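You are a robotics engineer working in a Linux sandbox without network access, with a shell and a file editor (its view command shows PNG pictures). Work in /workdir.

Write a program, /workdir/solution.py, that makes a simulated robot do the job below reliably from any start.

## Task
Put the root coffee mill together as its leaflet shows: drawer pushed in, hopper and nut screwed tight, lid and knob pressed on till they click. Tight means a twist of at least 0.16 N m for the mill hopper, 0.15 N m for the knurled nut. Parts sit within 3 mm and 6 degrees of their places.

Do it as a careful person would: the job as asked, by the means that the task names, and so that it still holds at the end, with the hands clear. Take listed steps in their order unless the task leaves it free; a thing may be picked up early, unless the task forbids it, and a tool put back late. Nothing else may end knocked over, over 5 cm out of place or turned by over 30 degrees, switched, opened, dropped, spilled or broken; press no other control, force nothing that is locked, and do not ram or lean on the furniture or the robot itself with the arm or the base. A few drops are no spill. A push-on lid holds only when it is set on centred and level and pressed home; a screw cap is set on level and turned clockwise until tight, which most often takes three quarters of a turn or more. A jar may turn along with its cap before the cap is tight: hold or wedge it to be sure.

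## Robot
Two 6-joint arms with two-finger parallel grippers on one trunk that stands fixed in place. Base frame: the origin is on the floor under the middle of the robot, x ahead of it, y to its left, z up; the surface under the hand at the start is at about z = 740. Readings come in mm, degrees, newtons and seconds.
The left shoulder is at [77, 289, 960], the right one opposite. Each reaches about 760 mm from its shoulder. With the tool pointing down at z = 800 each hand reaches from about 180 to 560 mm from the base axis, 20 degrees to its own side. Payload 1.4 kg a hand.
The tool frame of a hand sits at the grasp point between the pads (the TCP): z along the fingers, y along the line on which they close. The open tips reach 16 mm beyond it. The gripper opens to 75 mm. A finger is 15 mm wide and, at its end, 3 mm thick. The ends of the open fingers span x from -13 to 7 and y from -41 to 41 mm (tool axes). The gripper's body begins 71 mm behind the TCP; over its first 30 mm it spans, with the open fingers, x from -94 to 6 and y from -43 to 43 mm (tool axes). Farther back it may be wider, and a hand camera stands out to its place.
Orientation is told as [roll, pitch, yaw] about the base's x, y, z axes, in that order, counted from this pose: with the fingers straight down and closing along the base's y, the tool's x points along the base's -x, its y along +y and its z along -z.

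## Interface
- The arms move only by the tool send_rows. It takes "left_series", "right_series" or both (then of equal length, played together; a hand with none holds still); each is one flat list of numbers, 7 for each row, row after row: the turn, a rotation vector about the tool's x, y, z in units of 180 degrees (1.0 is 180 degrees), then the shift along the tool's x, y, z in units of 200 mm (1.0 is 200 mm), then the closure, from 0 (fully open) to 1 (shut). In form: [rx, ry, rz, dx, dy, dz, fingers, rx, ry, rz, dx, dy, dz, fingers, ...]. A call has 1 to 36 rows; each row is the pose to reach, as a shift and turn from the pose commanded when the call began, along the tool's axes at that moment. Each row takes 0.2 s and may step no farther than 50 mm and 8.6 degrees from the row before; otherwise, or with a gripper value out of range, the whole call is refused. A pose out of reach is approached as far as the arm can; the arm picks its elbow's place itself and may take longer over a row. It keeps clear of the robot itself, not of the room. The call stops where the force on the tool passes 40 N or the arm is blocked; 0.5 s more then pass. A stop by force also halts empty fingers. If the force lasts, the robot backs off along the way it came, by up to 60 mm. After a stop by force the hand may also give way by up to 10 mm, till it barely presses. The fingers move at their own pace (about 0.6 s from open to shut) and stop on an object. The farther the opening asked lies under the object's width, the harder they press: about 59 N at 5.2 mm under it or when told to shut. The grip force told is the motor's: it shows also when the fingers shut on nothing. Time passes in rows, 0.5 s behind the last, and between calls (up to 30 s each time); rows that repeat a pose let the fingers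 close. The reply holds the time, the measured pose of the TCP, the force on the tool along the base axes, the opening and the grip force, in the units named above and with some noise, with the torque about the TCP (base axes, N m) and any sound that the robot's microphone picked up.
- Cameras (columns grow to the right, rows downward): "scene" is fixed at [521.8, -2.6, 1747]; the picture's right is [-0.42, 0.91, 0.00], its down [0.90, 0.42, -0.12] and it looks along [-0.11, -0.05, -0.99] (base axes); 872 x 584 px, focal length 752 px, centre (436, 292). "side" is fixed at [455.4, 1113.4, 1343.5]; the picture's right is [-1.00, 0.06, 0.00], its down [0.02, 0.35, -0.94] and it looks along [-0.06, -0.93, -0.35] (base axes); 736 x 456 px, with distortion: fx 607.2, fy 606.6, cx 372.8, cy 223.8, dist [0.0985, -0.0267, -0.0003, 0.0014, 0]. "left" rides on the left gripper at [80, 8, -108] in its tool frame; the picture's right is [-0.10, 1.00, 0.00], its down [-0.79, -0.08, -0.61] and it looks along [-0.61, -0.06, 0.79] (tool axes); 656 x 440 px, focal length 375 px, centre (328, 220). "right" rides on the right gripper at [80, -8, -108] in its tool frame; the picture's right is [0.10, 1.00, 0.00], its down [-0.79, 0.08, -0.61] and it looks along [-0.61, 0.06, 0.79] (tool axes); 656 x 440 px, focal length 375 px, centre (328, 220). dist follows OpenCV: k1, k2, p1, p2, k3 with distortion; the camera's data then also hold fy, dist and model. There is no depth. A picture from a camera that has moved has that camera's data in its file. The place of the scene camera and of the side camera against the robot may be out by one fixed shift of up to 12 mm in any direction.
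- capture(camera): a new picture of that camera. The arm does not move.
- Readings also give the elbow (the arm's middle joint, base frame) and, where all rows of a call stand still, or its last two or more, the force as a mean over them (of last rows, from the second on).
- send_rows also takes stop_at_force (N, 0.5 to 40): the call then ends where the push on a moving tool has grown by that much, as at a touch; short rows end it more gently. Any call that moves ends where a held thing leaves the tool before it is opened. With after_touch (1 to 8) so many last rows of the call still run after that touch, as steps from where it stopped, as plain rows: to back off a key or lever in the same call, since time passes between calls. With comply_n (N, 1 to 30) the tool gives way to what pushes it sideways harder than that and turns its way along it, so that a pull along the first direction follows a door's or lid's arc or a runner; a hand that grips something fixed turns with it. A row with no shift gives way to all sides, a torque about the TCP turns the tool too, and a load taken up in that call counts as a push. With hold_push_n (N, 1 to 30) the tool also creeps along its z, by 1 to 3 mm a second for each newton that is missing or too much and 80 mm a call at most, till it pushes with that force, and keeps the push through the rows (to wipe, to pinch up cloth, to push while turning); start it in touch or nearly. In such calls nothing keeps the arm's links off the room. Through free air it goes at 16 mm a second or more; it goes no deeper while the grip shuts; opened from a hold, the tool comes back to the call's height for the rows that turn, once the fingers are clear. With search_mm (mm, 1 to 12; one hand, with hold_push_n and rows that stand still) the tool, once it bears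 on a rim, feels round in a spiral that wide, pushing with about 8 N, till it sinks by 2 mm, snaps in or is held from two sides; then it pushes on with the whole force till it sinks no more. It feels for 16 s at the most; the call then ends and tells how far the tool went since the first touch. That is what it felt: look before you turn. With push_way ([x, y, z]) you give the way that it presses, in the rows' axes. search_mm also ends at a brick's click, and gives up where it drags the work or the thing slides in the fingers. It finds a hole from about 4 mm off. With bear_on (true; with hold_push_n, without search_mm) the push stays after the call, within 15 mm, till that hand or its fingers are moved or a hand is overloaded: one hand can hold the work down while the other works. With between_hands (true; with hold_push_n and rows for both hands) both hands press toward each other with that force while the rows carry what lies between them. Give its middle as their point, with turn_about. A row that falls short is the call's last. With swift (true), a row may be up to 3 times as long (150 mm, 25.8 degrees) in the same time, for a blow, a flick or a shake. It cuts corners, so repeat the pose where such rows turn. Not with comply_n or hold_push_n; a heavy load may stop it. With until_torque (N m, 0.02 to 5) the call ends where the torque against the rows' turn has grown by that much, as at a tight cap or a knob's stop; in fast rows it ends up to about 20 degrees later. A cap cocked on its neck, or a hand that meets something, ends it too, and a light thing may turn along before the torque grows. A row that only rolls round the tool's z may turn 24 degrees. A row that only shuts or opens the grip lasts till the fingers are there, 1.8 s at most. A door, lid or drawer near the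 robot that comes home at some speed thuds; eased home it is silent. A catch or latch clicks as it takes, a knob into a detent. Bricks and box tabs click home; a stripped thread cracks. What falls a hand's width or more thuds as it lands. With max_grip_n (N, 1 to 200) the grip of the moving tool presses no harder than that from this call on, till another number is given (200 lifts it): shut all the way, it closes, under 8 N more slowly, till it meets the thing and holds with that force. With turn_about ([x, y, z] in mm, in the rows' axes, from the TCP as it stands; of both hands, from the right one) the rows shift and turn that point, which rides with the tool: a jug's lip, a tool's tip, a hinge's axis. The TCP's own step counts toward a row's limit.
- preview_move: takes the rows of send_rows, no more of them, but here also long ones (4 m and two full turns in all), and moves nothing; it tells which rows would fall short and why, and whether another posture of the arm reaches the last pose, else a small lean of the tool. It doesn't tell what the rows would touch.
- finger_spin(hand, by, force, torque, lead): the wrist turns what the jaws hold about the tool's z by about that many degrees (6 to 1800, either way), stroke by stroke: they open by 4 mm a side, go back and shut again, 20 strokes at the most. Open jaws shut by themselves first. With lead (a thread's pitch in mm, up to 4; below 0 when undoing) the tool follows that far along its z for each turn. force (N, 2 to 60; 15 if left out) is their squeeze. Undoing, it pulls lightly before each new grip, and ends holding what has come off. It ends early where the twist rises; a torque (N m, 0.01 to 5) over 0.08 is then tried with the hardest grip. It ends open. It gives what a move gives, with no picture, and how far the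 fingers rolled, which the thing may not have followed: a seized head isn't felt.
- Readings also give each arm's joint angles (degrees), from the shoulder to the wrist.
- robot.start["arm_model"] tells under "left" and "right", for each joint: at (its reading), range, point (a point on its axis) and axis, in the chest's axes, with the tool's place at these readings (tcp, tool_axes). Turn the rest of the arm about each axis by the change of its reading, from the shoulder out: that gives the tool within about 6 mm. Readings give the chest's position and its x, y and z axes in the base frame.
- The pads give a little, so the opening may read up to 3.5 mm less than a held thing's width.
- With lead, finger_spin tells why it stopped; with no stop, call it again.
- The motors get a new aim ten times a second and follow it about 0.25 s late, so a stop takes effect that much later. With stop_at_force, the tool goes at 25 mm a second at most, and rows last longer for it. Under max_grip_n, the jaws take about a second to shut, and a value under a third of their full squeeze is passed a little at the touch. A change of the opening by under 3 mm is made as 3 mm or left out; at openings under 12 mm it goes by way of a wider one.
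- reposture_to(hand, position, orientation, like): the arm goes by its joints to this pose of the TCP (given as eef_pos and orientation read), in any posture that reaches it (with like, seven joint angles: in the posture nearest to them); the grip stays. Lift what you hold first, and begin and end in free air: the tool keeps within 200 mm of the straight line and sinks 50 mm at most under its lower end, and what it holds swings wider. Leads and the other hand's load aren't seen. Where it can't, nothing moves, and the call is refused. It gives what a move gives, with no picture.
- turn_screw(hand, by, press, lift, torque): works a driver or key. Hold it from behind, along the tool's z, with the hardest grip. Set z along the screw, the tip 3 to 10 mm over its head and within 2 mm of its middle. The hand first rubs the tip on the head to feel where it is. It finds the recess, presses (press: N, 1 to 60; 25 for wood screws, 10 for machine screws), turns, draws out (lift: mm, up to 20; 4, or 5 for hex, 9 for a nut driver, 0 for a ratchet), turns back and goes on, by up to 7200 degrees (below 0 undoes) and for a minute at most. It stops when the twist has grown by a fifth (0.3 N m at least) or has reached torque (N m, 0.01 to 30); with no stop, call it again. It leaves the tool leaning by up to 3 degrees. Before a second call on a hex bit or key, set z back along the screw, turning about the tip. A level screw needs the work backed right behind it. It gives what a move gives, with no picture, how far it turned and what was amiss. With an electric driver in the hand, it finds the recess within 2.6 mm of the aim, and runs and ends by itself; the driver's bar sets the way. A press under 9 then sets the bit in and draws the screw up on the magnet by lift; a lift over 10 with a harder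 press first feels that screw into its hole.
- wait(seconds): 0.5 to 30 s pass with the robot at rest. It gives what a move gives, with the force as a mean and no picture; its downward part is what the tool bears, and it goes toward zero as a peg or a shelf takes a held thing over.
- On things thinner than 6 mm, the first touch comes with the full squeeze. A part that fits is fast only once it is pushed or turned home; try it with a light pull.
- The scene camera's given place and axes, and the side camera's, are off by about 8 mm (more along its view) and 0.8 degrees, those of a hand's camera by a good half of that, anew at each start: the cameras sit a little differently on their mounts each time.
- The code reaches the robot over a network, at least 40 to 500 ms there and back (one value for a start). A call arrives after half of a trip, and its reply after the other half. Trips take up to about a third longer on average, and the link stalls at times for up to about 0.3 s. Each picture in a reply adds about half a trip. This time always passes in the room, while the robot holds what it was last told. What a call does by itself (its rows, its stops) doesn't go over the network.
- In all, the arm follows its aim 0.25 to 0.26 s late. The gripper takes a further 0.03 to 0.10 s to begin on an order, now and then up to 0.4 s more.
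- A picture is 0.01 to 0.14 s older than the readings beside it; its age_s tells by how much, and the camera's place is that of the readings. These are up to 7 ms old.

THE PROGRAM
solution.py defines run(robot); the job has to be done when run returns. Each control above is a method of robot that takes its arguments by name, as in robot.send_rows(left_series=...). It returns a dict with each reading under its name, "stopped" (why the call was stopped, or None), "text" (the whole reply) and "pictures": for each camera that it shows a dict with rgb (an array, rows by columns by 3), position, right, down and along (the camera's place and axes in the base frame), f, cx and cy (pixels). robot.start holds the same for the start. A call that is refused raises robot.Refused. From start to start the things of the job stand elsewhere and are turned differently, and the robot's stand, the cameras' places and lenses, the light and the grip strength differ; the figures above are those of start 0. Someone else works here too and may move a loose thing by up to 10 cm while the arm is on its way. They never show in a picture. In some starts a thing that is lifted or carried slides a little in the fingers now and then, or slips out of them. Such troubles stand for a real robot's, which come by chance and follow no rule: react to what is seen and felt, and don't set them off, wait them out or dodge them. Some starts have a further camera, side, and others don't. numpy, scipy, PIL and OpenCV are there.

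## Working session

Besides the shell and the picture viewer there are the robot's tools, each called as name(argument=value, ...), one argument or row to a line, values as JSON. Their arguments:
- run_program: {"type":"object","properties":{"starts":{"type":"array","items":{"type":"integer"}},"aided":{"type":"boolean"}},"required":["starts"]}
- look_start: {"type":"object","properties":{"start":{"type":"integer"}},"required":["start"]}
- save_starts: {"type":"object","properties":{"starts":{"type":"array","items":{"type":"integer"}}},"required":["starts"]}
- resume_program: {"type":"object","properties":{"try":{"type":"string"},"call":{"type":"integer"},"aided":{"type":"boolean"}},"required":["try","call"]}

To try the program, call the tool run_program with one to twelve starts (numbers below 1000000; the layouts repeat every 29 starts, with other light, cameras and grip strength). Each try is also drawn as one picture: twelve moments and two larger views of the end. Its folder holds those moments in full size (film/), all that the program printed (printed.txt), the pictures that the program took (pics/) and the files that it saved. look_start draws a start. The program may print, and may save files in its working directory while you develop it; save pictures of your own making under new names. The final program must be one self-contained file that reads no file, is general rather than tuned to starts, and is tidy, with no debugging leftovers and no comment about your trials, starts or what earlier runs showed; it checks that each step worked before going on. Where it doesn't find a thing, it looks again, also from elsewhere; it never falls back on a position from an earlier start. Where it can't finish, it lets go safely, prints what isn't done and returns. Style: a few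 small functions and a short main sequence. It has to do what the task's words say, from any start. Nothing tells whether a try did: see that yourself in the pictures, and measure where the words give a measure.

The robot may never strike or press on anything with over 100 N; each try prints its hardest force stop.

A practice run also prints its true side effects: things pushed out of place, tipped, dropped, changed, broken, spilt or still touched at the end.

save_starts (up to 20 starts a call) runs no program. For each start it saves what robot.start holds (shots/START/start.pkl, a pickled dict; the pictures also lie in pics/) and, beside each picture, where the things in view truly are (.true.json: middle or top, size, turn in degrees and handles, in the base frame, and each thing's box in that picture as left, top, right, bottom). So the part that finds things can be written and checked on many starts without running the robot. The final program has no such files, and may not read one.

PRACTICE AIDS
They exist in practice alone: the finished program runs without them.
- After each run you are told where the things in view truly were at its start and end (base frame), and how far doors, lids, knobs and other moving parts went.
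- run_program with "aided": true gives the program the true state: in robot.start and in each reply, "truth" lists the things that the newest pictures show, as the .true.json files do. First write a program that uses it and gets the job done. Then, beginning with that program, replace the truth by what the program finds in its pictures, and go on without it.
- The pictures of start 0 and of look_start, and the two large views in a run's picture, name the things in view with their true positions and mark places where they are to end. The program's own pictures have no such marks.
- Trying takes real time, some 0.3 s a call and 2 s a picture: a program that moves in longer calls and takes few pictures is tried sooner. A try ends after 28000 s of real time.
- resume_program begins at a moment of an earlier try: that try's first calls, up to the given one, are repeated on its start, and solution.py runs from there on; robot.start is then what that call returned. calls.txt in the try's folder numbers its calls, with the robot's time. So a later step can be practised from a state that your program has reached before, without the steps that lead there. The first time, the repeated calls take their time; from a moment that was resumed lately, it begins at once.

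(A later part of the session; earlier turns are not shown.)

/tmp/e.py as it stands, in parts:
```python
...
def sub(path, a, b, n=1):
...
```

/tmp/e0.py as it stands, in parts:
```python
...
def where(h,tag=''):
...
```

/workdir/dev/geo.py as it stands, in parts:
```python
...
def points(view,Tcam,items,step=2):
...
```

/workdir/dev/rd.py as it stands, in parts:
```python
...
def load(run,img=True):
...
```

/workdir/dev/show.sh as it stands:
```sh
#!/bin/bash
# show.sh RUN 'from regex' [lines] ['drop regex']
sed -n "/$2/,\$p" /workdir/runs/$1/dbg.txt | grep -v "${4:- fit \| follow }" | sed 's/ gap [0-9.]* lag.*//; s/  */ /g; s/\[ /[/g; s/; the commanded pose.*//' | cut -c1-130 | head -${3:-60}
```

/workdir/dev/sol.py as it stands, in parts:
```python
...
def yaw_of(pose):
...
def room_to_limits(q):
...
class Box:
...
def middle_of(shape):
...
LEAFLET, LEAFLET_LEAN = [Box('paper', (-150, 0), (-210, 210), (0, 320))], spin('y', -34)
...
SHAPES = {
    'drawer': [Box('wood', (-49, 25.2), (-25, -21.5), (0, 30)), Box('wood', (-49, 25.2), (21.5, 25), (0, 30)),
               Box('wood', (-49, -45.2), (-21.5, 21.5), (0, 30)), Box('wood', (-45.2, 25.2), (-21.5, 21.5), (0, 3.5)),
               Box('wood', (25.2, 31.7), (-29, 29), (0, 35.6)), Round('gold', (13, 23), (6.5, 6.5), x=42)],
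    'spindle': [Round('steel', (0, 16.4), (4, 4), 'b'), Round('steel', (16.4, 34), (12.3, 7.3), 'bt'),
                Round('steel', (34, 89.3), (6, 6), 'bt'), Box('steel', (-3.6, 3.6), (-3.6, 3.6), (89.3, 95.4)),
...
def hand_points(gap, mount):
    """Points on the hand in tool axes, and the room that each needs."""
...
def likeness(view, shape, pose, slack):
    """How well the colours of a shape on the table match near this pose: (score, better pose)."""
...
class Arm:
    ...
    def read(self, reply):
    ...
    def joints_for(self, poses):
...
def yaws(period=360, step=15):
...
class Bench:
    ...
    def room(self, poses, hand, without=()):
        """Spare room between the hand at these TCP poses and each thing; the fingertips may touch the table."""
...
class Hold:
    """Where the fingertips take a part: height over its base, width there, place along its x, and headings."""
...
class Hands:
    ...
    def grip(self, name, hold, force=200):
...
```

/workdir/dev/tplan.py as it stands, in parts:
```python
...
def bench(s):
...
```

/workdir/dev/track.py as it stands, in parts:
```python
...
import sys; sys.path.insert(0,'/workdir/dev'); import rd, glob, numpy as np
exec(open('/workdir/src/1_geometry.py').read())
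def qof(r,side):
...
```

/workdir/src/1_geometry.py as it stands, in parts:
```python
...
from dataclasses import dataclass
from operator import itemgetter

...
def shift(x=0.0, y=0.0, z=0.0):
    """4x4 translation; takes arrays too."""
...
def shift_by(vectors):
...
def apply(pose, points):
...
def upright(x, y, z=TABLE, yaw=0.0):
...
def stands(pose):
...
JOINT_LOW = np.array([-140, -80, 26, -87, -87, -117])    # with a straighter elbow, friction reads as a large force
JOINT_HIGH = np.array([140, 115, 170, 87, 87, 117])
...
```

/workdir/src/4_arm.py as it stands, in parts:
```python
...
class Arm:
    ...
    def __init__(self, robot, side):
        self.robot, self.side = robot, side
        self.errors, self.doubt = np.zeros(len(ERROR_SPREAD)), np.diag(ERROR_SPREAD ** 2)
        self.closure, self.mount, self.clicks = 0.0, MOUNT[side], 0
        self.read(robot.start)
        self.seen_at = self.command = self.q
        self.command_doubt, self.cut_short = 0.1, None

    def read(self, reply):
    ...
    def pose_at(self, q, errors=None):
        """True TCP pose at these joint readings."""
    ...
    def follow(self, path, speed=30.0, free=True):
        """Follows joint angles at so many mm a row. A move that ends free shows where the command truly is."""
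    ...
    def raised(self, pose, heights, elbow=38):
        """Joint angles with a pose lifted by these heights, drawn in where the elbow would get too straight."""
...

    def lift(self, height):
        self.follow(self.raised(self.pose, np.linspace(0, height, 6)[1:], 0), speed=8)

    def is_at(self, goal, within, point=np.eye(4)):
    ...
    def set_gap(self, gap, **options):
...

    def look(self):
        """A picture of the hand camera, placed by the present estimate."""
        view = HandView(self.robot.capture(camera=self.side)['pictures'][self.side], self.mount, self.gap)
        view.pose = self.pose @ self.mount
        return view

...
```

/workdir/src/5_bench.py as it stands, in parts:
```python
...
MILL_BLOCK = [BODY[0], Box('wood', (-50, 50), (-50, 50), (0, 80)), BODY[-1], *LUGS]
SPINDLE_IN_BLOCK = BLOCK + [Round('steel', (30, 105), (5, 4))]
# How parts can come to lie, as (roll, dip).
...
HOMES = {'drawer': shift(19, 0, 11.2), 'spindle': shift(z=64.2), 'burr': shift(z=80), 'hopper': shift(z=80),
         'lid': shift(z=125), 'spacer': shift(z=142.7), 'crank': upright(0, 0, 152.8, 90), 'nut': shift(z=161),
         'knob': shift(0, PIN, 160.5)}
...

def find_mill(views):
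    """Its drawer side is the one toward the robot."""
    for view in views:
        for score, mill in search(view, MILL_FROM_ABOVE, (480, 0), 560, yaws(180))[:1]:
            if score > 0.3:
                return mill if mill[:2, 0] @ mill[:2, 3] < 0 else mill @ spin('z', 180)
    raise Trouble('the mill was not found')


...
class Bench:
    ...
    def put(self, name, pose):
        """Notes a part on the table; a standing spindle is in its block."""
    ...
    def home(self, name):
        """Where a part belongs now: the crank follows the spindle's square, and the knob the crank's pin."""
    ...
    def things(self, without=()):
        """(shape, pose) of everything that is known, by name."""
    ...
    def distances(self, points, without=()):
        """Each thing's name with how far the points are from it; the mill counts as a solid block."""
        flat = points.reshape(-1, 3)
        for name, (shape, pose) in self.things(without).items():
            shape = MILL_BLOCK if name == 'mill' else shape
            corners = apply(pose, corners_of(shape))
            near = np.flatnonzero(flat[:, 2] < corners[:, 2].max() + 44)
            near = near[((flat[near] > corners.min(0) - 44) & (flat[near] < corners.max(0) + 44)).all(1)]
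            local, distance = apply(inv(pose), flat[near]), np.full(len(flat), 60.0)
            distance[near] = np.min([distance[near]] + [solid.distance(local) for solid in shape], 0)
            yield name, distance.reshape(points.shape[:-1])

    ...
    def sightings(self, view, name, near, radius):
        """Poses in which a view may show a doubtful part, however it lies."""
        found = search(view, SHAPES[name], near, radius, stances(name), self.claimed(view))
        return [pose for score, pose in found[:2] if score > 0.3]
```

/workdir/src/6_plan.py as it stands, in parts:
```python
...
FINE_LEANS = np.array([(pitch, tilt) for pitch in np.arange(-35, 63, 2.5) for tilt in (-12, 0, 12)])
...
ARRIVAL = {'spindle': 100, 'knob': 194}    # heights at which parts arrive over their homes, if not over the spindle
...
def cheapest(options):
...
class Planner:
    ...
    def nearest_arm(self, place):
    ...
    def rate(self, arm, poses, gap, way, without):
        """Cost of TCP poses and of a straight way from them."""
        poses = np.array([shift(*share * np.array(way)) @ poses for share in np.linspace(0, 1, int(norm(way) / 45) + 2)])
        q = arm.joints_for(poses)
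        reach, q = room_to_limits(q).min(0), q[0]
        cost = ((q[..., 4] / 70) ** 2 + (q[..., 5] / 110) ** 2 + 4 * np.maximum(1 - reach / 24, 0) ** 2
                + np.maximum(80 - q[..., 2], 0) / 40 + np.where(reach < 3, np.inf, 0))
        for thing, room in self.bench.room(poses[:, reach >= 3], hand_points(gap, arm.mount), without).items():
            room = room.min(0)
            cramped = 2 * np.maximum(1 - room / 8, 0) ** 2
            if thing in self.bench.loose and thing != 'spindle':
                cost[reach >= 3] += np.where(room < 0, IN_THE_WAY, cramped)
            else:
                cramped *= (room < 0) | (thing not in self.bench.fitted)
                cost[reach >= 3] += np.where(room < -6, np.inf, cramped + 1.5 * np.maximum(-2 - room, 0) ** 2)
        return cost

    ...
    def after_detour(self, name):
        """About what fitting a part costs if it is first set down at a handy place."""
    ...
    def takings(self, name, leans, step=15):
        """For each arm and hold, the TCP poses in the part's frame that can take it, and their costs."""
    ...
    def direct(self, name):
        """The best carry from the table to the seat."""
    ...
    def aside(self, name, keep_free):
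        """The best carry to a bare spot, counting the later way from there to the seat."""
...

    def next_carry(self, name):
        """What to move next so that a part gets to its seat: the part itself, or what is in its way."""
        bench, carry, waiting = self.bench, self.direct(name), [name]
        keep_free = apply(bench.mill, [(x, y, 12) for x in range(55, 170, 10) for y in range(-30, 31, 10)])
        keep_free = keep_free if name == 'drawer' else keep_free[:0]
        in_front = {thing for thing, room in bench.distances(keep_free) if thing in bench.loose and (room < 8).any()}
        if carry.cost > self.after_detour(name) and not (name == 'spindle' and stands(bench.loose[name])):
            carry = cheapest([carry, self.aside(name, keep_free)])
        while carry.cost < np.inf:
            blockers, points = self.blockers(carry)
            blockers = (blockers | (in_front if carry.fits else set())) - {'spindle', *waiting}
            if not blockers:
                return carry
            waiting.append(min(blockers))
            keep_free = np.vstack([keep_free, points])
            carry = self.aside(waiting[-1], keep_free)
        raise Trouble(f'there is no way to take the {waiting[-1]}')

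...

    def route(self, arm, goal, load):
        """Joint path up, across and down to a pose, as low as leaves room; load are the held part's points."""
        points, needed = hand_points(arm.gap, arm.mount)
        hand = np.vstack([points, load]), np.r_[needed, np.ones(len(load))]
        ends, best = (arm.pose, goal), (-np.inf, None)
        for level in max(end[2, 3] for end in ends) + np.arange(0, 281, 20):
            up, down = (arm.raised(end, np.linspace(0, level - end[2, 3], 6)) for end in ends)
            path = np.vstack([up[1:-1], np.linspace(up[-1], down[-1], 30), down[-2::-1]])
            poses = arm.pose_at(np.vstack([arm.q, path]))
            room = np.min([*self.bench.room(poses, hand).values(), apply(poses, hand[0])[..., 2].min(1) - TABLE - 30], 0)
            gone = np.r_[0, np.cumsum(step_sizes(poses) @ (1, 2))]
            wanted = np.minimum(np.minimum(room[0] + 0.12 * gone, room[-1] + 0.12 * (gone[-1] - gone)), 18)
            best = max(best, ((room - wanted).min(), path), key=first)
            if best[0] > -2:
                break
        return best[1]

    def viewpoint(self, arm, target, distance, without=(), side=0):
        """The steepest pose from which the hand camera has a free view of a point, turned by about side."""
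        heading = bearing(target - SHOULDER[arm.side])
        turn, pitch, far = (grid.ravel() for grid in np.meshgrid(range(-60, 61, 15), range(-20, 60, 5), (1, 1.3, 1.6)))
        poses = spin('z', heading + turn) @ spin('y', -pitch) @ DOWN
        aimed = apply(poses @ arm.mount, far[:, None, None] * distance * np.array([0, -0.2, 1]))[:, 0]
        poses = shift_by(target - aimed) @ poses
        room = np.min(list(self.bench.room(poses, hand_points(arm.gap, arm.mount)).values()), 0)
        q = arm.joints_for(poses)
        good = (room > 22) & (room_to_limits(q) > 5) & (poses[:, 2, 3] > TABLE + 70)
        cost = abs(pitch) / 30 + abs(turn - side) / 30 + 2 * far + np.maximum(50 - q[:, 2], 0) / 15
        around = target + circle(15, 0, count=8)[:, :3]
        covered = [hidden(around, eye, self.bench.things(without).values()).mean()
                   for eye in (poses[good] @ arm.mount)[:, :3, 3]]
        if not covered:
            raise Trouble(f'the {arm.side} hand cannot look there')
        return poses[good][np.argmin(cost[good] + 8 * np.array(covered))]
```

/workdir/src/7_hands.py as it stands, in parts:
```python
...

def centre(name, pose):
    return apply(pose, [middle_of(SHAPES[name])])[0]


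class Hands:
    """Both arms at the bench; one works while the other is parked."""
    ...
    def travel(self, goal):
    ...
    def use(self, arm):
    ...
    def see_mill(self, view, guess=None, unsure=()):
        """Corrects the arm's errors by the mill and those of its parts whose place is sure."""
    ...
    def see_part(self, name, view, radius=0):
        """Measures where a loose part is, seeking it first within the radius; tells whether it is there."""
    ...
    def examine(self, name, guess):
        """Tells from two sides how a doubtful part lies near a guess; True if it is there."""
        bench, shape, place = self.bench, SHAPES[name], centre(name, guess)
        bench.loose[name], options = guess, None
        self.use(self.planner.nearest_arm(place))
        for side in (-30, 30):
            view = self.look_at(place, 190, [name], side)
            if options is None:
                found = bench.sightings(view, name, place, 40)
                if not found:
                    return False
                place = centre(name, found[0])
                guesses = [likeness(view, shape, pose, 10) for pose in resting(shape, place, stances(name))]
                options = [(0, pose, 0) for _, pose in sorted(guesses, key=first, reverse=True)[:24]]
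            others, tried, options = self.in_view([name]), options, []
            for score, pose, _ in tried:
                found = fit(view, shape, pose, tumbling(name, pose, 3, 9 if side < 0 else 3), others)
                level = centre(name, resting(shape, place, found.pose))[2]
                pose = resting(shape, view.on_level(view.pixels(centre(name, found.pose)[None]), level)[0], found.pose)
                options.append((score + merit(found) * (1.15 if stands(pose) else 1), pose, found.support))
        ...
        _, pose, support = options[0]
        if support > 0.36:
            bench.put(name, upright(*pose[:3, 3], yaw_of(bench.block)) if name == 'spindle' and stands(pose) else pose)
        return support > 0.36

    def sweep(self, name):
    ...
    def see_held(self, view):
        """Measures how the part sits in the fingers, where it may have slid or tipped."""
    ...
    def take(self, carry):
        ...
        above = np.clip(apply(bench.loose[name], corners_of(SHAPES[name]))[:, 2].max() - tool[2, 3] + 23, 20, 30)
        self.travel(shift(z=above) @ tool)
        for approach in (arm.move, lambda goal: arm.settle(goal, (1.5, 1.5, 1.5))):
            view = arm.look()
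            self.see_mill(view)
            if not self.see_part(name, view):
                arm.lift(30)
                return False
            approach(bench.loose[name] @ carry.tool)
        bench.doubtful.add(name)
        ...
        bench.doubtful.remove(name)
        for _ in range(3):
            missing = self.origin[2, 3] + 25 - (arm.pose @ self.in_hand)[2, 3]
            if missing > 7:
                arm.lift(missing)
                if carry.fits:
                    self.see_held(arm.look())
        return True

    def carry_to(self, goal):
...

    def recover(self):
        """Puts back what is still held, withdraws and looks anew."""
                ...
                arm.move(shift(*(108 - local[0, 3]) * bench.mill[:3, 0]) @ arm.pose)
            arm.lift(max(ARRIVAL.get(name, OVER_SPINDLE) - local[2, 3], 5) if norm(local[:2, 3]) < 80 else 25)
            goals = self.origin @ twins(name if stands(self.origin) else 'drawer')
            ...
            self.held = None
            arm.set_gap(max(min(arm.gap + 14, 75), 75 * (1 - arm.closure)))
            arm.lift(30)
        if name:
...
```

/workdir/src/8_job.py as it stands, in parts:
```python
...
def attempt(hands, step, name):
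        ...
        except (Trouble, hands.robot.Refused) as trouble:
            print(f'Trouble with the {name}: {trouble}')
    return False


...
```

```bash
cd /workdir/dev; cat drop.py; cat > /tmp/t.py <<'E'
from tplan import *
b,P=bench(7); n='spacer'; print(inv(b.mill)@b.loose[n]@(0,0,0,1), inv(b.leaflet@inv(LEAFLET_LEAN))@b.loose[n]@(0,0,0,1), b.mill[:2,3], yaw_of(b.mill))
b.loose={k:v for k,v in b.loose.items() if k in (n,'spindle')}
for gap in (30,10):
  for t in range(-60,61,6):
    leans=np.array([(p,t) for p in np.arange(-35,80,2.5)])
    tools=Hold(1.5,gap-14).tools(leans); T=(b.loose[n]@yaws(360,3)@tools[:,None]).reshape(-1,4,4); best=None
    for arm in P.arms:
        q=arm.joints_for(T); ok=room_to_limits(q)>2
        if not ok.any(): continue
        r=b.room(T[ok],hand_points(gap,arm.mount),[n]); m=np.min(list(r.values()),0); k=m.argmax()
        print(gap,t,arm.side[0],q[ok][k].round(),'pitch %.0f'%np.degrees(np.arctan2(-T[ok][k][2,0],-T[ok][k][2,2])),'yaw %.0f'%yaw_of(T[ok][k]),{a:round(float(v[k]),1) for a,v in r.items() if v[k]<10})
E
cp /tmp/t.py t7.py; OMP_NUM_THREADS=1 python t7.py
```

```text
def _truth(robot, name):
    key = {'drawer': 'mill drawer', 'spindle': 'burr spindle', 'burr': 'ring burr', 'hopper': 'mill hopper', 'lid': 'hopper lid', 'spacer': 'spacer ring', 'crank': 'mill crank', 'nut': 'knurled nut', 'knob': 'crank knob'}[name]
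    t = robot.last.get('truth') or []; t = t['things'] if isinstance(t, dict) else t
    return next((x for x in t if x['name'] == key), None)
def _run(robot):
    h = Hands(robot); b, P = h.bench, h.planner; rnd = np.random.default_rng(int(abs(robot.start['left_eef_pos'][0]) * 10)); out = open('cases.pkl', 'wb')
    robot.capture(camera='scene'); off = (b.loose['hopper'][:3, 3] - _truth(robot, 'hopper')['centre']) * (1, 1, 0)
    for name in ('knob', 'nut', 'spindle', 'burr', 'hopper', 'lid', 'crank', 'spacer', 'drawer'):
        try:
            hold = HOLDS[name][-1] if name == 'crank' else HOLDS[name][0]; pose = b.loose[name]
            cost = P.rate_on_table(name, hold, LEANS, pose)[0] + (LEANS[:, :1] + 30) / 20
            if cost.min() > 10: continue
            a, l, k = np.unravel_index(cost.argmin(), cost.shape)
            c = Carry(0, name, h.arms[a], hold, LEANS[l], hold.headings[k], pose); h.use(c.arm); h.inspect(name)
            spots = P.free_spots(name, np.zeros((0, 3)))[:14]
            h.take(c); want = rnd.choice([70, 135, 135]) if name not in ('spindle', 'spacer') else 75; best = (np.inf,)
            mid = corners_of(SHAPES[name]); mid = (mid.min(0) + mid.max(0)) / 2
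            for sp in spots:
                for turn in range(want, 30, -15):
                    for z in (45, 70, 95, 120):
                        G = shift(*sp[0][:2, 3], TABLE + z) @ spin('z', np.arange(0, 360, 15)) @ spin('y', -turn) @ spin('z', -c.heading) @ shift(*-mid)
                        cc = P.rate_poses(G @ h.in_hand.__class__.copy(inv(h.in_hand)), hold.opening, (0, 0, 10), [])[0][a] + (want - turn) / 5 + z / 20
                        best = min(best, (cc.min(), turn, z, G[cc.argmin()]), key=lambda x: x[0])
            dbg('DROP', name, best[:3]); h.carry_to(best[3]); h.arm.set_gap(75); h.held = None; h.arm.lift(30); h.park()
            scene = robot.capture(camera='scene')['pictures']['scene']; t = _truth(robot, name); dbg('TRUTH', t)
            if t is None or t['centre'][2] < 730: continue
            ov = View(scene); place = t['centre'] + off
            case = dict(name=name, scene=robot.n, truth=t, place=place, views=[], bench={k: v for k, v in vars(b).items() if k != 'overview'})
            case = _pk.loads(_pk.dumps(case)); seen = []
            for side in (0, 55, -55):
                heading = bearing(place - SHOULDER[h.arm.side]); opts = []
                for pitch in (-20, -10, 0, 10, 20, 30):
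                    T = spin('z', heading + side) @ spin('y', -pitch) @ DOWN; T = shift(*(place - apply(T @ h.arm.mount, [190 * np.array([0, -0.2, 1])])[0])) @ T
                    if room_to_limits(h.arm.joints_for(T)) > 5 and min(b.room(T, hand_points(75, h.arm.mount)).values()) > 15 and T[2, 3] > TABLE + 60: opts.append((abs(pitch + (20 if side == 55 else 0)), T))
                if not opts: continue
                h.travel(min(opts, key=lambda o: o[0])[1]); v = h.arm.look(); h.see_mill(v)
                case['views'].append(dict(n=robot.n, pose=v.pose, mount=h.arm.mount, gap=h.arm.gap, side=h.arm.side))
            _pk.dump(case, out); out.flush()
            b.loose[name] = upright(*place[:2]); b.overview = ov
        except Trouble as e:
            print(name, e)
            try: h.recover()
            except Trouble: pass
    h.withdraw()
[-77.27 -72.58   0.     1.  ] [  50.66 -119.52    0.      1.  ] [ 566.04 -112.68] 135.0
30 -60 l [-27.  93.  32. -15. -14. -62.] pitch 48 yaw -141 {'mill': -16.5, 'table': -8.8}
30 -60 r [ 31.  88.  34.  15. -48. -57.] pitch -10 yaw -115 {'mill': -16.8, 'table': -4.5}
30 -54 l [ -29.   92.   31.   -1.   -9. -103.] pitch -27 yaw -120 {'mill': -15.4, 'table': -13.1}
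30 -54 r [ 30.  87.  31.  24. -41. -47.] pitch 5 yaw -117 {'mill': -16.5, 'table': 0.5}
30 -48 l [-29.  92.  29.  -8. -11. -49.] pitch 55 yaw -146 {'mill': -17.7, 'table': -17.2}
30 -48 r [ 28.  83.  34.  26. -35. -42.] pitch 13 yaw -118 {'mill': -16.6, 'table': 2.6}
30 -42 l [-29.  92.  28.  -6.  -9. -43.] pitch 58 yaw -150 {'mill': -16.4, 'table': -21.4}
30 -42 r [ 27.  79.  39.  24. -28. -38.] pitch 20 yaw -119 {'mill': -18.2, 'table': 4.4}
30 -36 l [-31.  90.  29.  -3.  -2. -40.] pitch 58 yaw -150 {'mill': -20.0, 'table': -21.2}
30 -36 r [ 25.  81.  33.  30. -23. -34.] pitch 23 yaw -122 {'mill': -17.0, 'table': 6.3}
30 -30 l [-33.  90.  30.  -4.   3. -35.] pitch 60 yaw -152 {'mill': -24.1, 'table': -26.8}
30 -30 r [ 24.  79.  35.  30. -19. -28.] pitch 28 yaw -127 {'mill': -17.0, 'table': 7.8}
30 -24 l [-33.  90.  29.  -4.   2. -27.] pitch 63 yaw -161 {'mill': -24.3, 'table': -33.1}
30 -24 r [ 22.  79.  34.  32. -13. -24.] pitch 30 yaw -132 {'mill': -16.5, 'table': 9.4}
30 -18 l [-33.  90.  30.  -6.  -0. -20.] pitch 65 yaw -171 {'mill': -31.2, 'table': -39.9}
30 -18 r [ 21.  80.  31.  34. -11. -17.] pitch 33 yaw -140 {'mill': -15.0}
30 -12 l [-32.  90.  31.  -9.  -6. -10.] pitch 68 yaw 173 {'mill': -32.7, 'table': -46.9}
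30 -12 r [ 12.  77.  36.  34.  28. -55.] pitch 40 yaw -99 {'mill': -11.9, 'leaflet': -12.5}
30 -6 l [-32.  91.  30.  -8.  -7.  -4.] pitch 68 yaw 157 {'mill': -33.1, 'table': -47.3}
30 -6 r [ 11.  81.  29.  37.  30. -47.] pitch 43 yaw -110 {'mill': -10.2, 'leaflet': -10.2}
30 0 l [-34.  90.  31.  -8.  -3.   1.] pitch 68 yaw 143 {'mill': -36.8, 'table': -47.3}
30 0 r [ 11.  79.  35.  31.  30. -35.] pitch 45 yaw -124 {'mill': -9.2, 'leaflet': -0.4}
30 6 l [-35.  90.  32.  -9.   0.   6.] pitch 68 yaw 129 {'mill': -37.9, 'table': -45.4}
30 6 r [  9.  77.  41.  23.  35. -29.] pitch 50 yaw -134 {'mill': -6.2, 'leaflet': -4.0, 'table': 0.1}
30 12 l [-36.  89.  32. -10.   3.  12.] pitch 68 yaw 116 {'mill': -40.0, 'table': -43.3}
30 12 r [  8.  81.  33.  28.  38. -23.] pitch 50 yaw -144 {'mill': -3.2, 'leaflet': 0.3, 'table': -0.4}
30 18 l [-33.  90.  29.  -5. -13.  25.] pitch 65 yaw 91 {'mill': -30.2, 'table': -34.6}
30 18 r [  8.  80.  36.  25.  38. -14.] pitch 50 yaw -156 {'mill': -3.4, 'leaflet': 9.8, 'table': -1.1}
30 24 l [-33.  90.  28.  -3. -15.  34.] pitch 63 yaw 81 {'mill': -31.7, 'table': -26.1}
30 24 r [ 7. 84. 29. 28. 38. -7.] pitch 48 yaw -166 {'mill': -1.6, 'leaflet': 9.6, 'table': 4.1}
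30 30 l [-32.  90.  31.  -5. -22.  43.] pitch 63 yaw 66 {'mill': -27.8, 'table': -24.0}
30 30 r [ 6. 85. 28. 27. 41. -0.] pitch 48 yaw -174 {'mill': 2.7, 'leaflet': 5.6, 'table': 2.6}
30 36 l [-29.  91.  32.  -9. -32.  52.] pitch 65 yaw 49 {'mill': -26.9, 'table': -27.5}
30 36 r [ 7. 73. 56.  3. 32. 20.] pitch 45 yaw 167 {'mill': -3.8, 'leaflet': -2.9, 'table': 3.1}
30 42 l [-29.  92.  31. -10. -37.  59.] pitch 65 yaw 40 {'mill': -29.4, 'table': -25.0}
30 42 r [ 9. 68. 65.  7. 14. 77.] pitch -2 yaw 118 {'mill': -8.0, 'leaflet': -4.2, 'table': 4.2}
30 48 l [-28.  95.  28. -10. -42.  66.] pitch 65 yaw 31 {'mill': -31.3, 'table': -22.5}
30 48 r [ 8. 67. 73. -6. 16. 82.] pitch -7 yaw 116 {'mill': -12.0, 'leaflet': -8.0, 'table': 0.2}
30 54 l [-27.  95.  30. -15. -44.  71.] pitch 65 yaw 26 {'mill': -30.8, 'table': -20.0}
30 54 r [  7.  69.  77. -18.  23.  86.] pitch -17 yaw 118 {'mill': -13.6, 'leaflet': -14.0, 'table': -4.0}
30 60 l [-27.  95.  29. -10. -45.  82.] pitch 55 yaw 23 {'mill': -25.9, 'table': -9.6}
30 60 r [ 11.  65.  89. -34.   5.  83.] pitch 8 yaw 109 {'spindle': 6.6, 'mill': -21.1, 'leaflet': 1.4, 'table': -1.9}
10 -60 l [-28.  94.  30. -12. -13. -64.] pitch 43 yaw -140 {'mill': -18.8, 'table': -11.1}
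10 -60 r [ 31.  82.  48.   3. -44. -55.] pitch 3 yaw -113 {'mill': -24.5, 'table': -1.8}
10 -54 l [ -30.   92.   31.   -1.   -6. -103.] pitch -25 yaw -118 {'mill': -18.5, 'table': -16.7}
10 -54 r [ 30.  88.  30.  23. -42. -53.] pitch -5 yaw -113 {'mill': -18.4, 'table': -1.0}
10 -48 l [-30.  91.  31.  -9.  -7. -52.] pitch 53 yaw -143 {'mill': -23.0, 'table': -20.1}
10 -48 r [ 29.  86.  30.  28. -35. -45.] pitch 8 yaw -115 {'mill': -19.3, 'table': 2.8}
10 -42 l [-30.  92.  29.  -5.  -4. -46.] pitch 55 yaw -146 {'mill': -21.6, 'table': -23.1}
10 -42 r [ 27.  76.  49.  14. -27. -37.] pitch 25 yaw -119 {'mill': -19.5, 'table': 3.9}
10 -36 l [-32.  90.  30.  -5.   1. -41.] pitch 58 yaw -147 {'mill': -22.8, 'table': -27.0}
10 -36 r [ 25.  78.  41.  23. -24. -30.] pitch 28 yaw -125 {'mill': -17.9, 'table': 5.8}
10 -30 l [-33.  91.  29.  -4.   3. -35.] pitch 60 yaw -152 {'mill': -24.1, 'table': -31.8}
10 -30 r [ 24.  80.  35.  30. -19. -28.] pitch 28 yaw -127 {'mill': -17.0, 'table': 7.8}
10 -24 l [-34.  91.  29.  -4.   5. -29.] pitch 63 yaw -158 {'mill': -28.3, 'table': -37.2}
10 -24 r [ 16.  78.  34.  41.  17. -82.] pitch 20 yaw -74 {'mill': -16.5, 'leaflet': -2.7}
10 -18 l [-33.  91.  29.  -6.  -0. -20.] pitch 65 yaw -171 {'mill': -34.2, 'table': -43.0}
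10 -18 r [ 14.  78.  35.  38.  23. -65.] pitch 33 yaw -89 {'mill': -13.1, 'leaflet': -9.3}
10 -12 l [-32.  91.  30.  -9.  -6. -10.] pitch 68 yaw 173 {'mill': -32.7, 'table': -49.0}
10 -12 r [ 13.  80.  30.  39.  25. -55.] pitch 38 yaw -100 {'mill': -13.3, 'leaflet': -8.3}
10 -6 l [-32.  91.  29.  -8.  -7.  -4.] pitch 68 yaw 157 {'mill': -33.1, 'table': -48.3}
10 -6 r [ 11.  81.  30.  37.  30. -47.] pitch 43 yaw -110 {'mill': -10.2, 'leaflet': -10.8}
10 0 l [-34.  90.  31.  -8.  -3.   1.] pitch 68 yaw 143 {'mill': -36.8, 'table': -47.3}
10 0 r [ 11.  79.  35.  31.  30. -35.] pitch 45 yaw -124 {'mill': -9.2, 'leaflet': -0.4}
10 6 l [-35.  90.  32.  -9.   0.   6.] pitch 68 yaw 129 {'mill': -39.0, 'table': -46.5}
10 6 r [  9.  77.  41.  23.  35. -29.] pitch 50 yaw -134 {'mill': -6.2, 'leaflet': -4.6, 'table': -1.0}
10 12 l [-36.  90.  32. -10.   3.  12.] pitch 68 yaw 116 {'mill': -40.0, 'table': -45.4}
10 12 r [  8.  81.  33.  28.  38. -23.] pitch 50 yaw -144 {'mill': -3.2, 'leaflet': -0.8, 'table': -2.5}
10 18 l [-33.  91.  29.  -5. -13.  25.] pitch 65 yaw 91 {'mill': -33.1, 'table': -37.7}
10 18 r [  8.  81.  36.  24.  38. -14.] pitch 50 yaw -156 {'mill': -3.4, 'leaflet': 8.1, 'table': -4.2}
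10 24 l [-34.  91.  29.  -4. -11.  32.] pitch 63 yaw 84 {'mill': -35.7, 'table': -30.2}
10 24 r [ 7. 84. 29. 28. 38. -7.] pitch 48 yaw -166 {'mill': -1.6, 'leaflet': 7.4, 'table': 0.0}
10 30 l [-33.  91.  28.  -2. -16.  42.] pitch 60 yaw 72 {'mill': -30.8, 'table': -23.1}
10 30 r [ 7. 81. 36. 22. 37.  4.] pitch 45 yaw -178 {'mill': -1.6, 'leaflet': 3.0, 'table': 3.3}
10 36 l [-31.  92.  28.  -3. -27.  53.] pitch 60 yaw 55 {'mill': -28.2, 'table': -22.4}
10 36 r [ 6. 74. 57.  0. 34. 18.] pitch 48 yaw 167 {'mill': -5.4, 'leaflet': -6.1, 'table': -5.1}
10 42 l [-29.  92.  31.  -9. -34.  60.] pitch 63 yaw 43 {'mill': -29.4, 'table': -26.7}
10 42 r [ 9. 69. 65.  5. 15. 81.] pitch -7 yaw 115 {'mill': -10.5, 'leaflet': -7.0, 'table': 2.2}
10 48 l [-28.  94.  29. -10. -39.  67.] pitch 63 yaw 34 {'mill': -30.6, 'table': -25.4}
10 48 r [ 7. 70. 72. -9. 23. 87.] pitch -20 yaw 116 {'mill': -14.5, 'leaflet': -12.1, 'table': -3.9}
10 54 l [-27.  97.  29. -18. -44.  69.] pitch 68 yaw 26 {'mill': -32.3, 'table': -32.1}
10 54 r [  8.  69.  81. -26.  20.  94.] pitch -25 yaw 113 {'spindle': -7.3, 'mill': -18.5, 'leaflet': -9.9, 'table': -16.7}
10 60 l [-27.  97.  30. -16. -44.  78.] pitch 60 yaw 24 {'mill': -28.8, 'table': -21.5}
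10 60 r [ 10.  67.  87. -34.   8.  85.] pitch 0 yaw 110 {'spindle': -2.6, 'mill': -23.4, 'leaflet': -4.0, 'table': -1.8}
```

```bash
cd /workdir; dev/show.sh 035_start7 'STEP set_on spacer' 40 'XXX'
```

```text
[325] t=945 STEP set_on spacer
[325] CARRY spacer right pitch 55 55 cost 36.0 tip 2 ('aside', array([459.7, -430.7]), 0)
[326] follow r 24 miss [-2.8 -1.9 -0.9] 
[327] fit mill s=0.55 n=768 d=[-0.6 0.7 -0.8 0. -1. 1.7]
[327] fit spacer s=0.58 n=145 d=[0.8 0.3 0. 0. -0. -0. ]
[327] fit spacer s=0.59 n=145 d=[-0.1 -0. 0.1 0. -0. 0. ]
[327] t=953 take
[329] follow r 35 miss [4. -2.5 11. ] 
[330] fit mill s=0.51 n=221 d=[6.4 3.2 1.8 0.2 -1.1 -0.2]
[330] fit spacer s=0.65 n=138 d=[-2.2 -2. -1.1 0.2 0.3 -0.1]
[331] follow r 3 miss [1.3 -0.1 3.7] 
[332] fit mill s=0.66 n=191 d=[0.9 -2.3 0.5 0.4 0. 0. ]
[332] fit spacer s=0.36 n=135 d=[7.1 0. 3.6 -0. -0.4 0. ]
[333] follow r 7 miss [-1.7 1.6 -0.7] 
[334] follow r 5 miss [1.6 -1.3 1.6] 
[335] follow r 7 miss [-0.3 -0.1 -2. ] 
[336] follow r 0 miss [0.5 0. 1.6] 
[337] TROUBLE the fingers missed the spacer
[337] t=983 recover
[339] follow r 5 miss [-3.8 1.4 -10.6] 
[339] t=989 survey
[341] follow r 93 miss [-0.8 1.7 4.2] 
[342] DOUBTFUL {'spacer'}
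[345] follow r 79 miss [-0.4 0.4 4.3] 
[346] fit mill s=0.55 n=1437 d=[-11.1 1.1 -3.4 0.6 1.4 0.2]
[346] fit spacer s=0.61 n=147 d=[0.2 0.5 -0. 0.8 -0.3 0. ]
[346] fit spacer s=0.29 n=139 d=[-0.6 -0.6 -0.1 0.4 3. -2.9]
[346] fit spacer s=0.29 n=140 d=[-0.4 -0.6 -0.2 -2.9 -2.3 3.7]
[346] fit spacer s=0.31 n=140 d=[-2.7 -0.2 -0.5 10.5 17.4 -13.4]
[346] fit spacer s=0.32 n=139 d=[1.2 -0.8 -0.1 -7.2 -7.2 7.1]
[346] fit spacer s=0.23 n=139 d=[-0.9 -6.6 0.1 -22.1 -10.5 11.8]
[346] fit spacer s=0.24 n=147 d=[-3.6 -2.9 -1.5 11.9 7.6 5.2]
[346] fit spacer s=0.16 n=154 d=[-1.2 -1.4 1.3 -13.3 -3. -16. ]
[346] fit spacer s=0.16 n=152 d=[1.2 -0.5 -0.8 -11. -2.5 -12.1]
[346] fit spacer s=0.18 n=149 d=[-0.2 -1.3 0.4 -0. 5.8 6.3]
[346] fit spacer s=0.19 n=148 d=[-0.2 -0.3 -0.6 -0. 5.9 6.1]
[346] fit spacer s=0.30 n=154 d=[-2.6 -6.6 -1.3 -9.9 -14.4 -10.7]
[346] fit spacer s=0.38 n=154 d=[-1.8 -4.9 -0.4 -1.1 2.3 23.8]
[346] fit spacer s=0.38 n=154 d=[-4.1 -2.1 -0.7 -1.1 2.3 23.9]
[346] fit spacer s=0.38 n=153 d=[-4.6 -2.6 -0.4 -2.6 0.6 -24.2]
```

```bash
cd /workdir/dev; cat > slips.py <<'E'
import rd,glob,sys,numpy as np,re
for p in sorted(glob.glob('/workdir/runs/0*')):
    if p.split('/')[-1][:3]<sys.argv[1]: continue
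    try: txt=open(p+'/dbg.txt').read()
    except: continue
    if 'left the tool' not in txt: continue
    L=rd.load(p,False); grip=None
    for n,(name,kw,o) in enumerate(L):
        if 'max_grip_n' in kw: side='left' if 'left_series' in kw else 'right'; grip=(o['t'],np.array(o[side+'_eef_pos']),o[side+'_finger_gap'],n)
        if o.get('stopped') and 'left the tool' in o['stopped'] and grip:
            side='left' if 'left_series' in kw else 'right'; d=np.array(o[side+'_eef_pos'])-grip[1]
            print(p.split('/')[-1],n,'gap',grip[2],'dt %.1f'%(o['t']-grip[0]),'calls',n-grip[3],'moved',np.hypot(*d[:2]).round(),'up',d[2].round(),o['stopped'][11:18],o.get('heard'))
E
python slips.py 010
```

```text
Traceback (most recent call last):
  File "/workdir/dev/slips.py", line 7, in <module>
    L=rd.load(p,False); grip=None
  File "/workdir/dev/rd.py", line 5, in load
    f=open(p+'/log.pkl','rb'); L=[]
FileNotFoundError: [Errno 2] No such file or directory: '/workdir/runs/021_start29/log.pkl'
```

```bash
cd /workdir/dev; sed -i "s|    L=rd.load(p,False); grip=None|    if not glob.glob(p+'/log.pkl'): continue\n    L=rd.load(p,False); grip=None|" slips.py; python slips.py 010; df -h /workdir | tail -1; du -sh ../runs
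```

```text
025_start29 46 gap 57.2 dt 7.8 calls 3 moved 153.0 up 37.0 row 7 ( None
025_start3 49 gap 23.4 dt 6.6 calls 3 moved 42.0 up 101.0 row 7 ( None
026_start2 49 gap 24.8 dt 8.3 calls 3 moved 148.0 up 59.0 row 7 ( None
026_start4 349 gap 23.6 dt 2.3 calls 1 moved 2.0 up 25.0 row 7 ( None
028_start0 117 gap 57.0 dt 12.0 calls 5 moved 13.0 up 154.0 row 6 ( None
028_start3 168 gap 4.8 dt 8.5 calls 3 moved 96.0 up 67.0 row 8 ( None
032_start7 99 gap 36.0 dt 2.7 calls 1 moved 1.0 up 22.0 row 9 ( None
032_start7 126 gap 36.8 dt 7.0 calls 3 moved 3.0 up 161.0 row 6 ( None
034_start2 699 gap 23.9 dt 7.0 calls 1 moved 8.0 up 10.0 row 15  None
035_start13 108 gap 36.4 dt 8.2 calls 3 moved 4.0 up 149.0 row 6 ( None
035_start9 171 gap 57.4 dt 14.3 calls 5 moved 20.0 up 197.0 row 8 ( thud
/dev/vda        252G  4.6G   77G   6% /
2.9G	../runs
```

```bash
cd /workdir; cat /tmp/e.py; cat > /tmp/p.py <<'E'
import sys; sys.path.insert(0,'/tmp')
from e import sub
B,P,H,J,A='src/5_bench.py','src/6_plan.py','src/7_hands.py','src/8_job.py','src/4_arm.py'
sub(B,"""SPINDLE_IN_BLOCK =""","""CRANK_WALL = [Box('iron', (10, 74), (-6.2, 6.2), (-153, 1)), *SHAPES['crank']]
SPINDLE_IN_BLOCK =""")
sub(B,'''        """Each thing's name with how far the points are from it; the mill counts as a solid block."""
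        flat = points.reshape(-1, 3)
        for name, (shape, pose) in self.things(without).items():
            shape = MILL_BLOCK if name == 'mill' else shape
''','''        """Each thing's name with how far the points are from it; what lies under an overhang counts as solid."""
        flat = points.reshape(-1, 3)
        for name, (shape, pose) in self.things(without).items():
            shape = MILL_BLOCK if name == 'mill' else CRANK_WALL if name == 'crank' and name in self.fitted else shape
''')
sub(B,'''        return [pose for score, pose in found[:2] if score > 0.3]''','''        return [pose for score, pose in found if score > 0.3 and self.is_free(centre(name, pose))][:2]

    def is_free(self, place):
        """Whether no other thing whose place is sure takes up a place."""
        return all(distance[0] > (20 if thing == 'trunk' else 0)
                   for thing, distance in self.distances(place[None], [*self.doubtful, 'leaflet']))''')
sub(B,'''def find_mill(''','''def centre(name, pose):
    return apply(pose, [middle_of(SHAPES[name])])[0]


def find_mill(''')
sub(H,'''def centre(name, pose):
    return apply(pose, [middle_of(SHAPES[name])])[0]


''','')
sub(A,"self.command_doubt, self.cut_short = 0.1, None\n","self.command_doubt, self.cut_short, self.mishaps = 0.1, None, []\n")
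sub(A,'''    def look(self):''','''    def reluctance(self, poses):
        """A cost for TCP poses that are like those at which something went wrong."""
        return sum(4 * np.exp(-((poses - pose)[..., :3, :] ** 2).sum(-2) @ (12, 12, 12, 60.0 ** -2))
                   for pose in self.mishaps)

    def look(self):''')
sub(A,'''    def lift(self, height):
        self.follow(self.raised(self.pose, np.linspace(0, height, 6)[1:], 0), speed=8)
''','''    def lift(self, height, over=None):
        """Rises slowly to a height over a pose, by default the present one."""
        over = self.pose if over is None else over
        self.follow(self.raised(over, np.linspace((self.pose - over)[2, 3], height, 6)[1:], 0), speed=8)
''')
sub(P,'''                + np.maximum(80 - q[..., 2], 0) / 40 + np.where(reach < 3, np.inf, 0))''','''                + np.maximum(80 - q[..., 2], 0) / 40 + arm.reluctance(poses[0]) + np.where(reach < 3, np.inf, 0))''')
sub(P,'''            room = room.min(0)
''','''            room = room.min(0) + 5 * (thing == 'leaflet')
''')
sub(P,"np.where(room < -6, np.inf,","np.where(room < -8, np.inf,")
sub(P,'''    def next_carry(self, name):
        """What to move next so that a part gets to its seat: the part itself, or what is in its way."""
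        bench, carry, waiting = self.bench, self.direct(name), [name]
        keep_free = apply(bench.mill, [(x, y, 12) for x in range(55, 170, 10) for y in range(-30, 31, 10)])
        keep_free = keep_free if name == 'drawer' else keep_free[:0]
        in_front = {thing for thing, room in bench.distances(keep_free) if thing in bench.loose and (room < 8).any()}
        if carry.cost > self.after_detour(name) and not (name == 'spindle' and stands(bench.loose[name])):
            carry = cheapest([carry, self.aside(name, keep_free)])
''','''    def hemmed_in(self, name):
        """Whether a loose part will be hard to take once the mill is built up, and harder than now."""
        bench, costs = self.bench, []
        loose, fitted = bench.loose, bench.fitted
        if name == 'spindle' or name in bench.doubtful or norm((loose[name] - bench.mill)[:2, 3]) > 150:
            return False
        earlier = list(HOMES)[:min(list(HOMES).index(name), 6)]
        for bench.fitted in ({thing: bench.home(thing) for thing in earlier}, fitted):
            bench.loose = {thing: loose[thing] for thing in (name, 'spindle') if thing not in bench.fitted}
            costs.append(min((cost[0] for *_, cost in self.takings(name, FINE_LEANS, 4)), default=np.inf))
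        bench.loose = loose
        return costs[0] > max(costs[1] + 1, 7)

    def next_carry(self, name):
        """What to move next so that a part gets to its seat: the part itself, or what is in its way."""
        bench, keep_free = self.bench, np.zeros((0, 3))
        if name == 'drawer':
            keep_free = apply(bench.mill, [(x, y, 12) for x in range(55, 170, 10) for y in range(-30, 31, 10)])
        in_front = {thing for thing, room in bench.distances(keep_free) if thing in bench.loose and (room < 8).any()}
        early = next(filter(self.hemmed_in, list(bench.loose)), None) if name == 'spindle' else None
        carry, waiting = self.aside(early, keep_free) if early else self.direct(name), [early or name]
        if carry.cost > self.after_detour(name) and not early and not (name == 'spindle' and stands(bench.loose[name])):
            carry = cheapest([carry, self.aside(name, keep_free)])
''')
sub(P,'''        for level in max(end[2, 3] for end in ends) + np.arange(0, 281, 20):
            up, down = (arm.raised(end, np.linspace(0, level - end[2, 3], 6)) for end in ends)
''','''        for level, elbow in product(max(end[2, 3] for end in ends) + np.arange(0, 281, 20), (38, 0)):
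            up, down = (arm.raised(end, np.linspace(0, level - end[2, 3], 6), elbow) for end in ends)
''')
sub('src/1_geometry.py',"from operator import","from itertools import product\nfrom operator import")
sub(P,'''    def route(self, arm, goal, load):''','''    def headroom(self, arm, pose, least):
        """How high the hand has to be over a pose to stay well clear of the mill from there on up."""
        heights, bench = least + np.arange(0, 120, 10), self.bench
        room = bench.room(shift(z=heights) @ pose, hand_points(arm.gap, arm.mount))
        cramped = np.min([room[thing] for thing in ('mill', *bench.fitted)], 0) < 12
        return heights[cramped].max(initial=least - 10) + 10

    def route(self, arm, goal, load):''')
sub(P,'''+ np.maximum(50 - q[:, 2], 0) / 15
''','''+ np.maximum(50 - q[:, 2], 0) / 15
        cost += arm.reluctance(poses)
''')
sub(H,'''        self.travel(shift(z=above) @ tool)
        for approach''','''        clear = self.planner.headroom(arm, tool, above)
        self.travel(arm.pose_at(arm.raised(tool, [clear], 0)[0]))
        if clear > above:
            self.see_mill(arm.look())
            arm.lift(above, tool)
        for approach''')
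sub(H,'''            if not self.see_part(name, view):
                arm.lift(30)
''','''            if not self.see_part(name, view):
                arm.lift(clear, tool)
''')
sub(H,'''        for _ in range(3):
            missing = self.origin[2, 3] + 25 - (arm.pose @ self.in_hand)[2, 3]
            if missing > 7:
                arm.lift(missing)
                if carry.fits:
                    self.see_held(arm.look())
        return True
''','''        tool = arm.pose
        for _ in range(3):
            missing = self.origin[2, 3] + 25 - (arm.pose @ self.in_hand)[2, 3]
            if missing > 7:
                arm.lift((arm.pose - tool)[2, 3] + missing, tool)
                if carry.fits:
                    self.see_held(arm.look())
        if clear > above:
            arm.lift(clear, tool)
        return True
''')
sub(H,'''        self.use(self.planner.nearest_arm(place))
        for side in (-30, 30):
''','''        self.use(self.planner.nearest_arm(place))
        self.arm.set_gap(75)
        for side in (-30, 30):
''')
sub(H,'''        if support > 0.36:
            bench.put(name, upright(*pose[:3, 3], yaw_of(bench.block)) if name == 'spindle' and stands(pose) else pose)
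        return support > 0.36
''','''        if support < 0.22 or support + likeness(view, shape, pose, 2)[0] < 0.7:
            return False
        bench.put(name, upright(*pose[:3, 3], yaw_of(bench.block)) if name == 'spindle' and stands(pose) else pose)
        return True
''')
sub(H,'''    def recover(self):''','''    def back_off(self, height):
        """Lifts the hand; where it hangs on something, it first draws its camera away from the mill."""
        arm = self.arm
        try:
            arm.lift(height)
        except Trouble:
            away = ((arm.pose @ arm.mount) - self.bench.mill)[:3, 3] * (1, 1, 0)
            arm.follow([arm.joints_for(shift_by(20 * away / norm(away)) @ arm.pose).clip(JOINT_LOW, JOINT_HIGH)], 8)
            arm.lift(height)

    def recover(self):''')
sub(H,"            arm.lift(max(ARRIVAL.get(name","            self.back_off(max(ARRIVAL.get(name")
sub(H,"""75 * (1 - arm.closure)))
            arm.lift(30)""","""75 * (1 - arm.closure)))
            self.back_off(self.planner.headroom(arm, arm.pose, 30))""")
sub(J,"""            print(f'Trouble with the {name}: {trouble}')
""","""            print(f'Trouble with the {name}: {trouble}')
            hands.arm.mishaps.append(hands.arm.pose)
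""")
E
python /tmp/p.py; dev/build.sh; cd dev; export OMP_NUM_THREADS=1; (python dry.py 5 7 13 14 0 1 2 3 6 8 9 10 11 12) > /tmp/d1.txt 2>&1 & (python dry.py 18 20 15 16 17 19 21 22 23 24 25 26 27 28) > /tmp/d2.txt 2>&1; wait; cat /tmp/d1.txt /tmp/d2.txt
```

```text
import re
def sub(path, a, b, n=1):
    s=open(path).read(); assert s.count(a)>=1, (path,a); assert n==0 or s.count(a)==n, (path,a,s.count(a)); open(path,'w').write(s.replace(a,b))
 5 529,-145,135 | lid~ r8 c4 e82 | nut~ r20 c14 e32 | dir -15 | knob r15 c1 e76 28s
 7 566,-113,135 | spac~ r50 c24 e30 | cran~ l10 c5 e77 | dir 0 | knob r23 c1 e70 23s
13 531,-77,135 | knob~ r20 c13 e32 | dir 0 | knob r23 c1 e78 32s
14 563,-110,135 | draw~ r40 c8 e46 | nut~ l50 c18 e31 | dir 0 | knob r23 c1 e70 24s
 0 492,-112,135 | lid~ r0 c3 e79 | dir -60 | knob l30 c2 e59 25s
 1 527,20,180 | cran~ r13 c6 e79 | hopp r38 c5 e36 | dir -90 | knob l30 c2 e68 22s
 2 528,18,180 | draw~ l18 c6 e65 | lid~ l3 c4 e83 | dir -45 | knob r23 c1 e60 25s
 3 527,-148,135 | nut~ r5 c4 e82 | dir 0 | knob r23 c1 e71 19s
 6 493,-111,135 | draw~ l50 c9 e43 | dir 0 | knob r38 c3 e59 26s
 8 529,-75,135 | draw~ l8 c4 e77 | cran~ l13 c5 e71 | dir -60 | knob l30 c2 e58 17s
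 9 526,-76,135 | lid~ r8 c4 e81 | nut~ r3 c5 e51 | dir -60 | knob l30 c2 e59 28s
10 427,321,180 | dir -15 | knob l8 c1 e69 16s
11 428,369,180 | dir 0 | knob l15 c0 e94 25s
12 527,19,180 | draw~ r0 c5 e83 | dir -45 | knob r23 c1 e60 19s
18 530,-148,135 | draw~ l30 c7 e49 | burr~ r13 c5 e77 | hopp~ r63 c15 e40 | dir 0 | knob r23 c1 e80 27s
20 492,-112,135 | knob~ r0 c3 e83 | nut~ r50 c13 e40 | dir 0 | knob r15 c0 e83 29s
15 527,321,180 | hopp~ l3 c3 e96 | nut~ l0 c3 e117 | dir 0 | knob l30 c3 e45 22s
16 494,-111,135 | draw l15 c6 e36 | burr~ r48 c13 e47 | dir 0 | knob r23 c2 e48 27s
17 427,419,180 | lid~ l0 c3 e83 | spac~ l3 c3 e97 | dir 0 | knob l15 c1 e55 24s
19 527,320,180 | lid~ l5 c3 e114 | dir -45 | knob l15 c0 e79 12s
21 493,-111,135 | dir 0 | knob r15 c0 e82 31s
22 577,-31,180 | cran~ r0 c6 e83 | knob~ r20 c6 e75 | dir -30 | knob r30 c2 e64 23s
23 492,-113,135 | dir 0 | knob r23 c1 e59 24s
24 458,-145,135 | dir 0 | knob r15 c0 e96 19s
25 455,-145,135 | draw~ l20 c5 e54 | burr~ r0 c4 e87 | spac~ r0 c3 e81 | dir 0 | knob r30 c2 e58 50s
26 494,-111,135 | nut~ r13 c4 e74 | dir -60 | knob l38 c3 e52 28s
27 459,-148,135 | cran~ l5 c4 e80 | dir -75 | knob l30 c2 e60 29s
28 527,-147,135 | draw~ r55 c17 e32 | knob~ r10 c3 e81 | hopp r45 c6 e36 | cran~ r0 c4 e109 | dir 0 | knob r15 c1 e74 30s
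```

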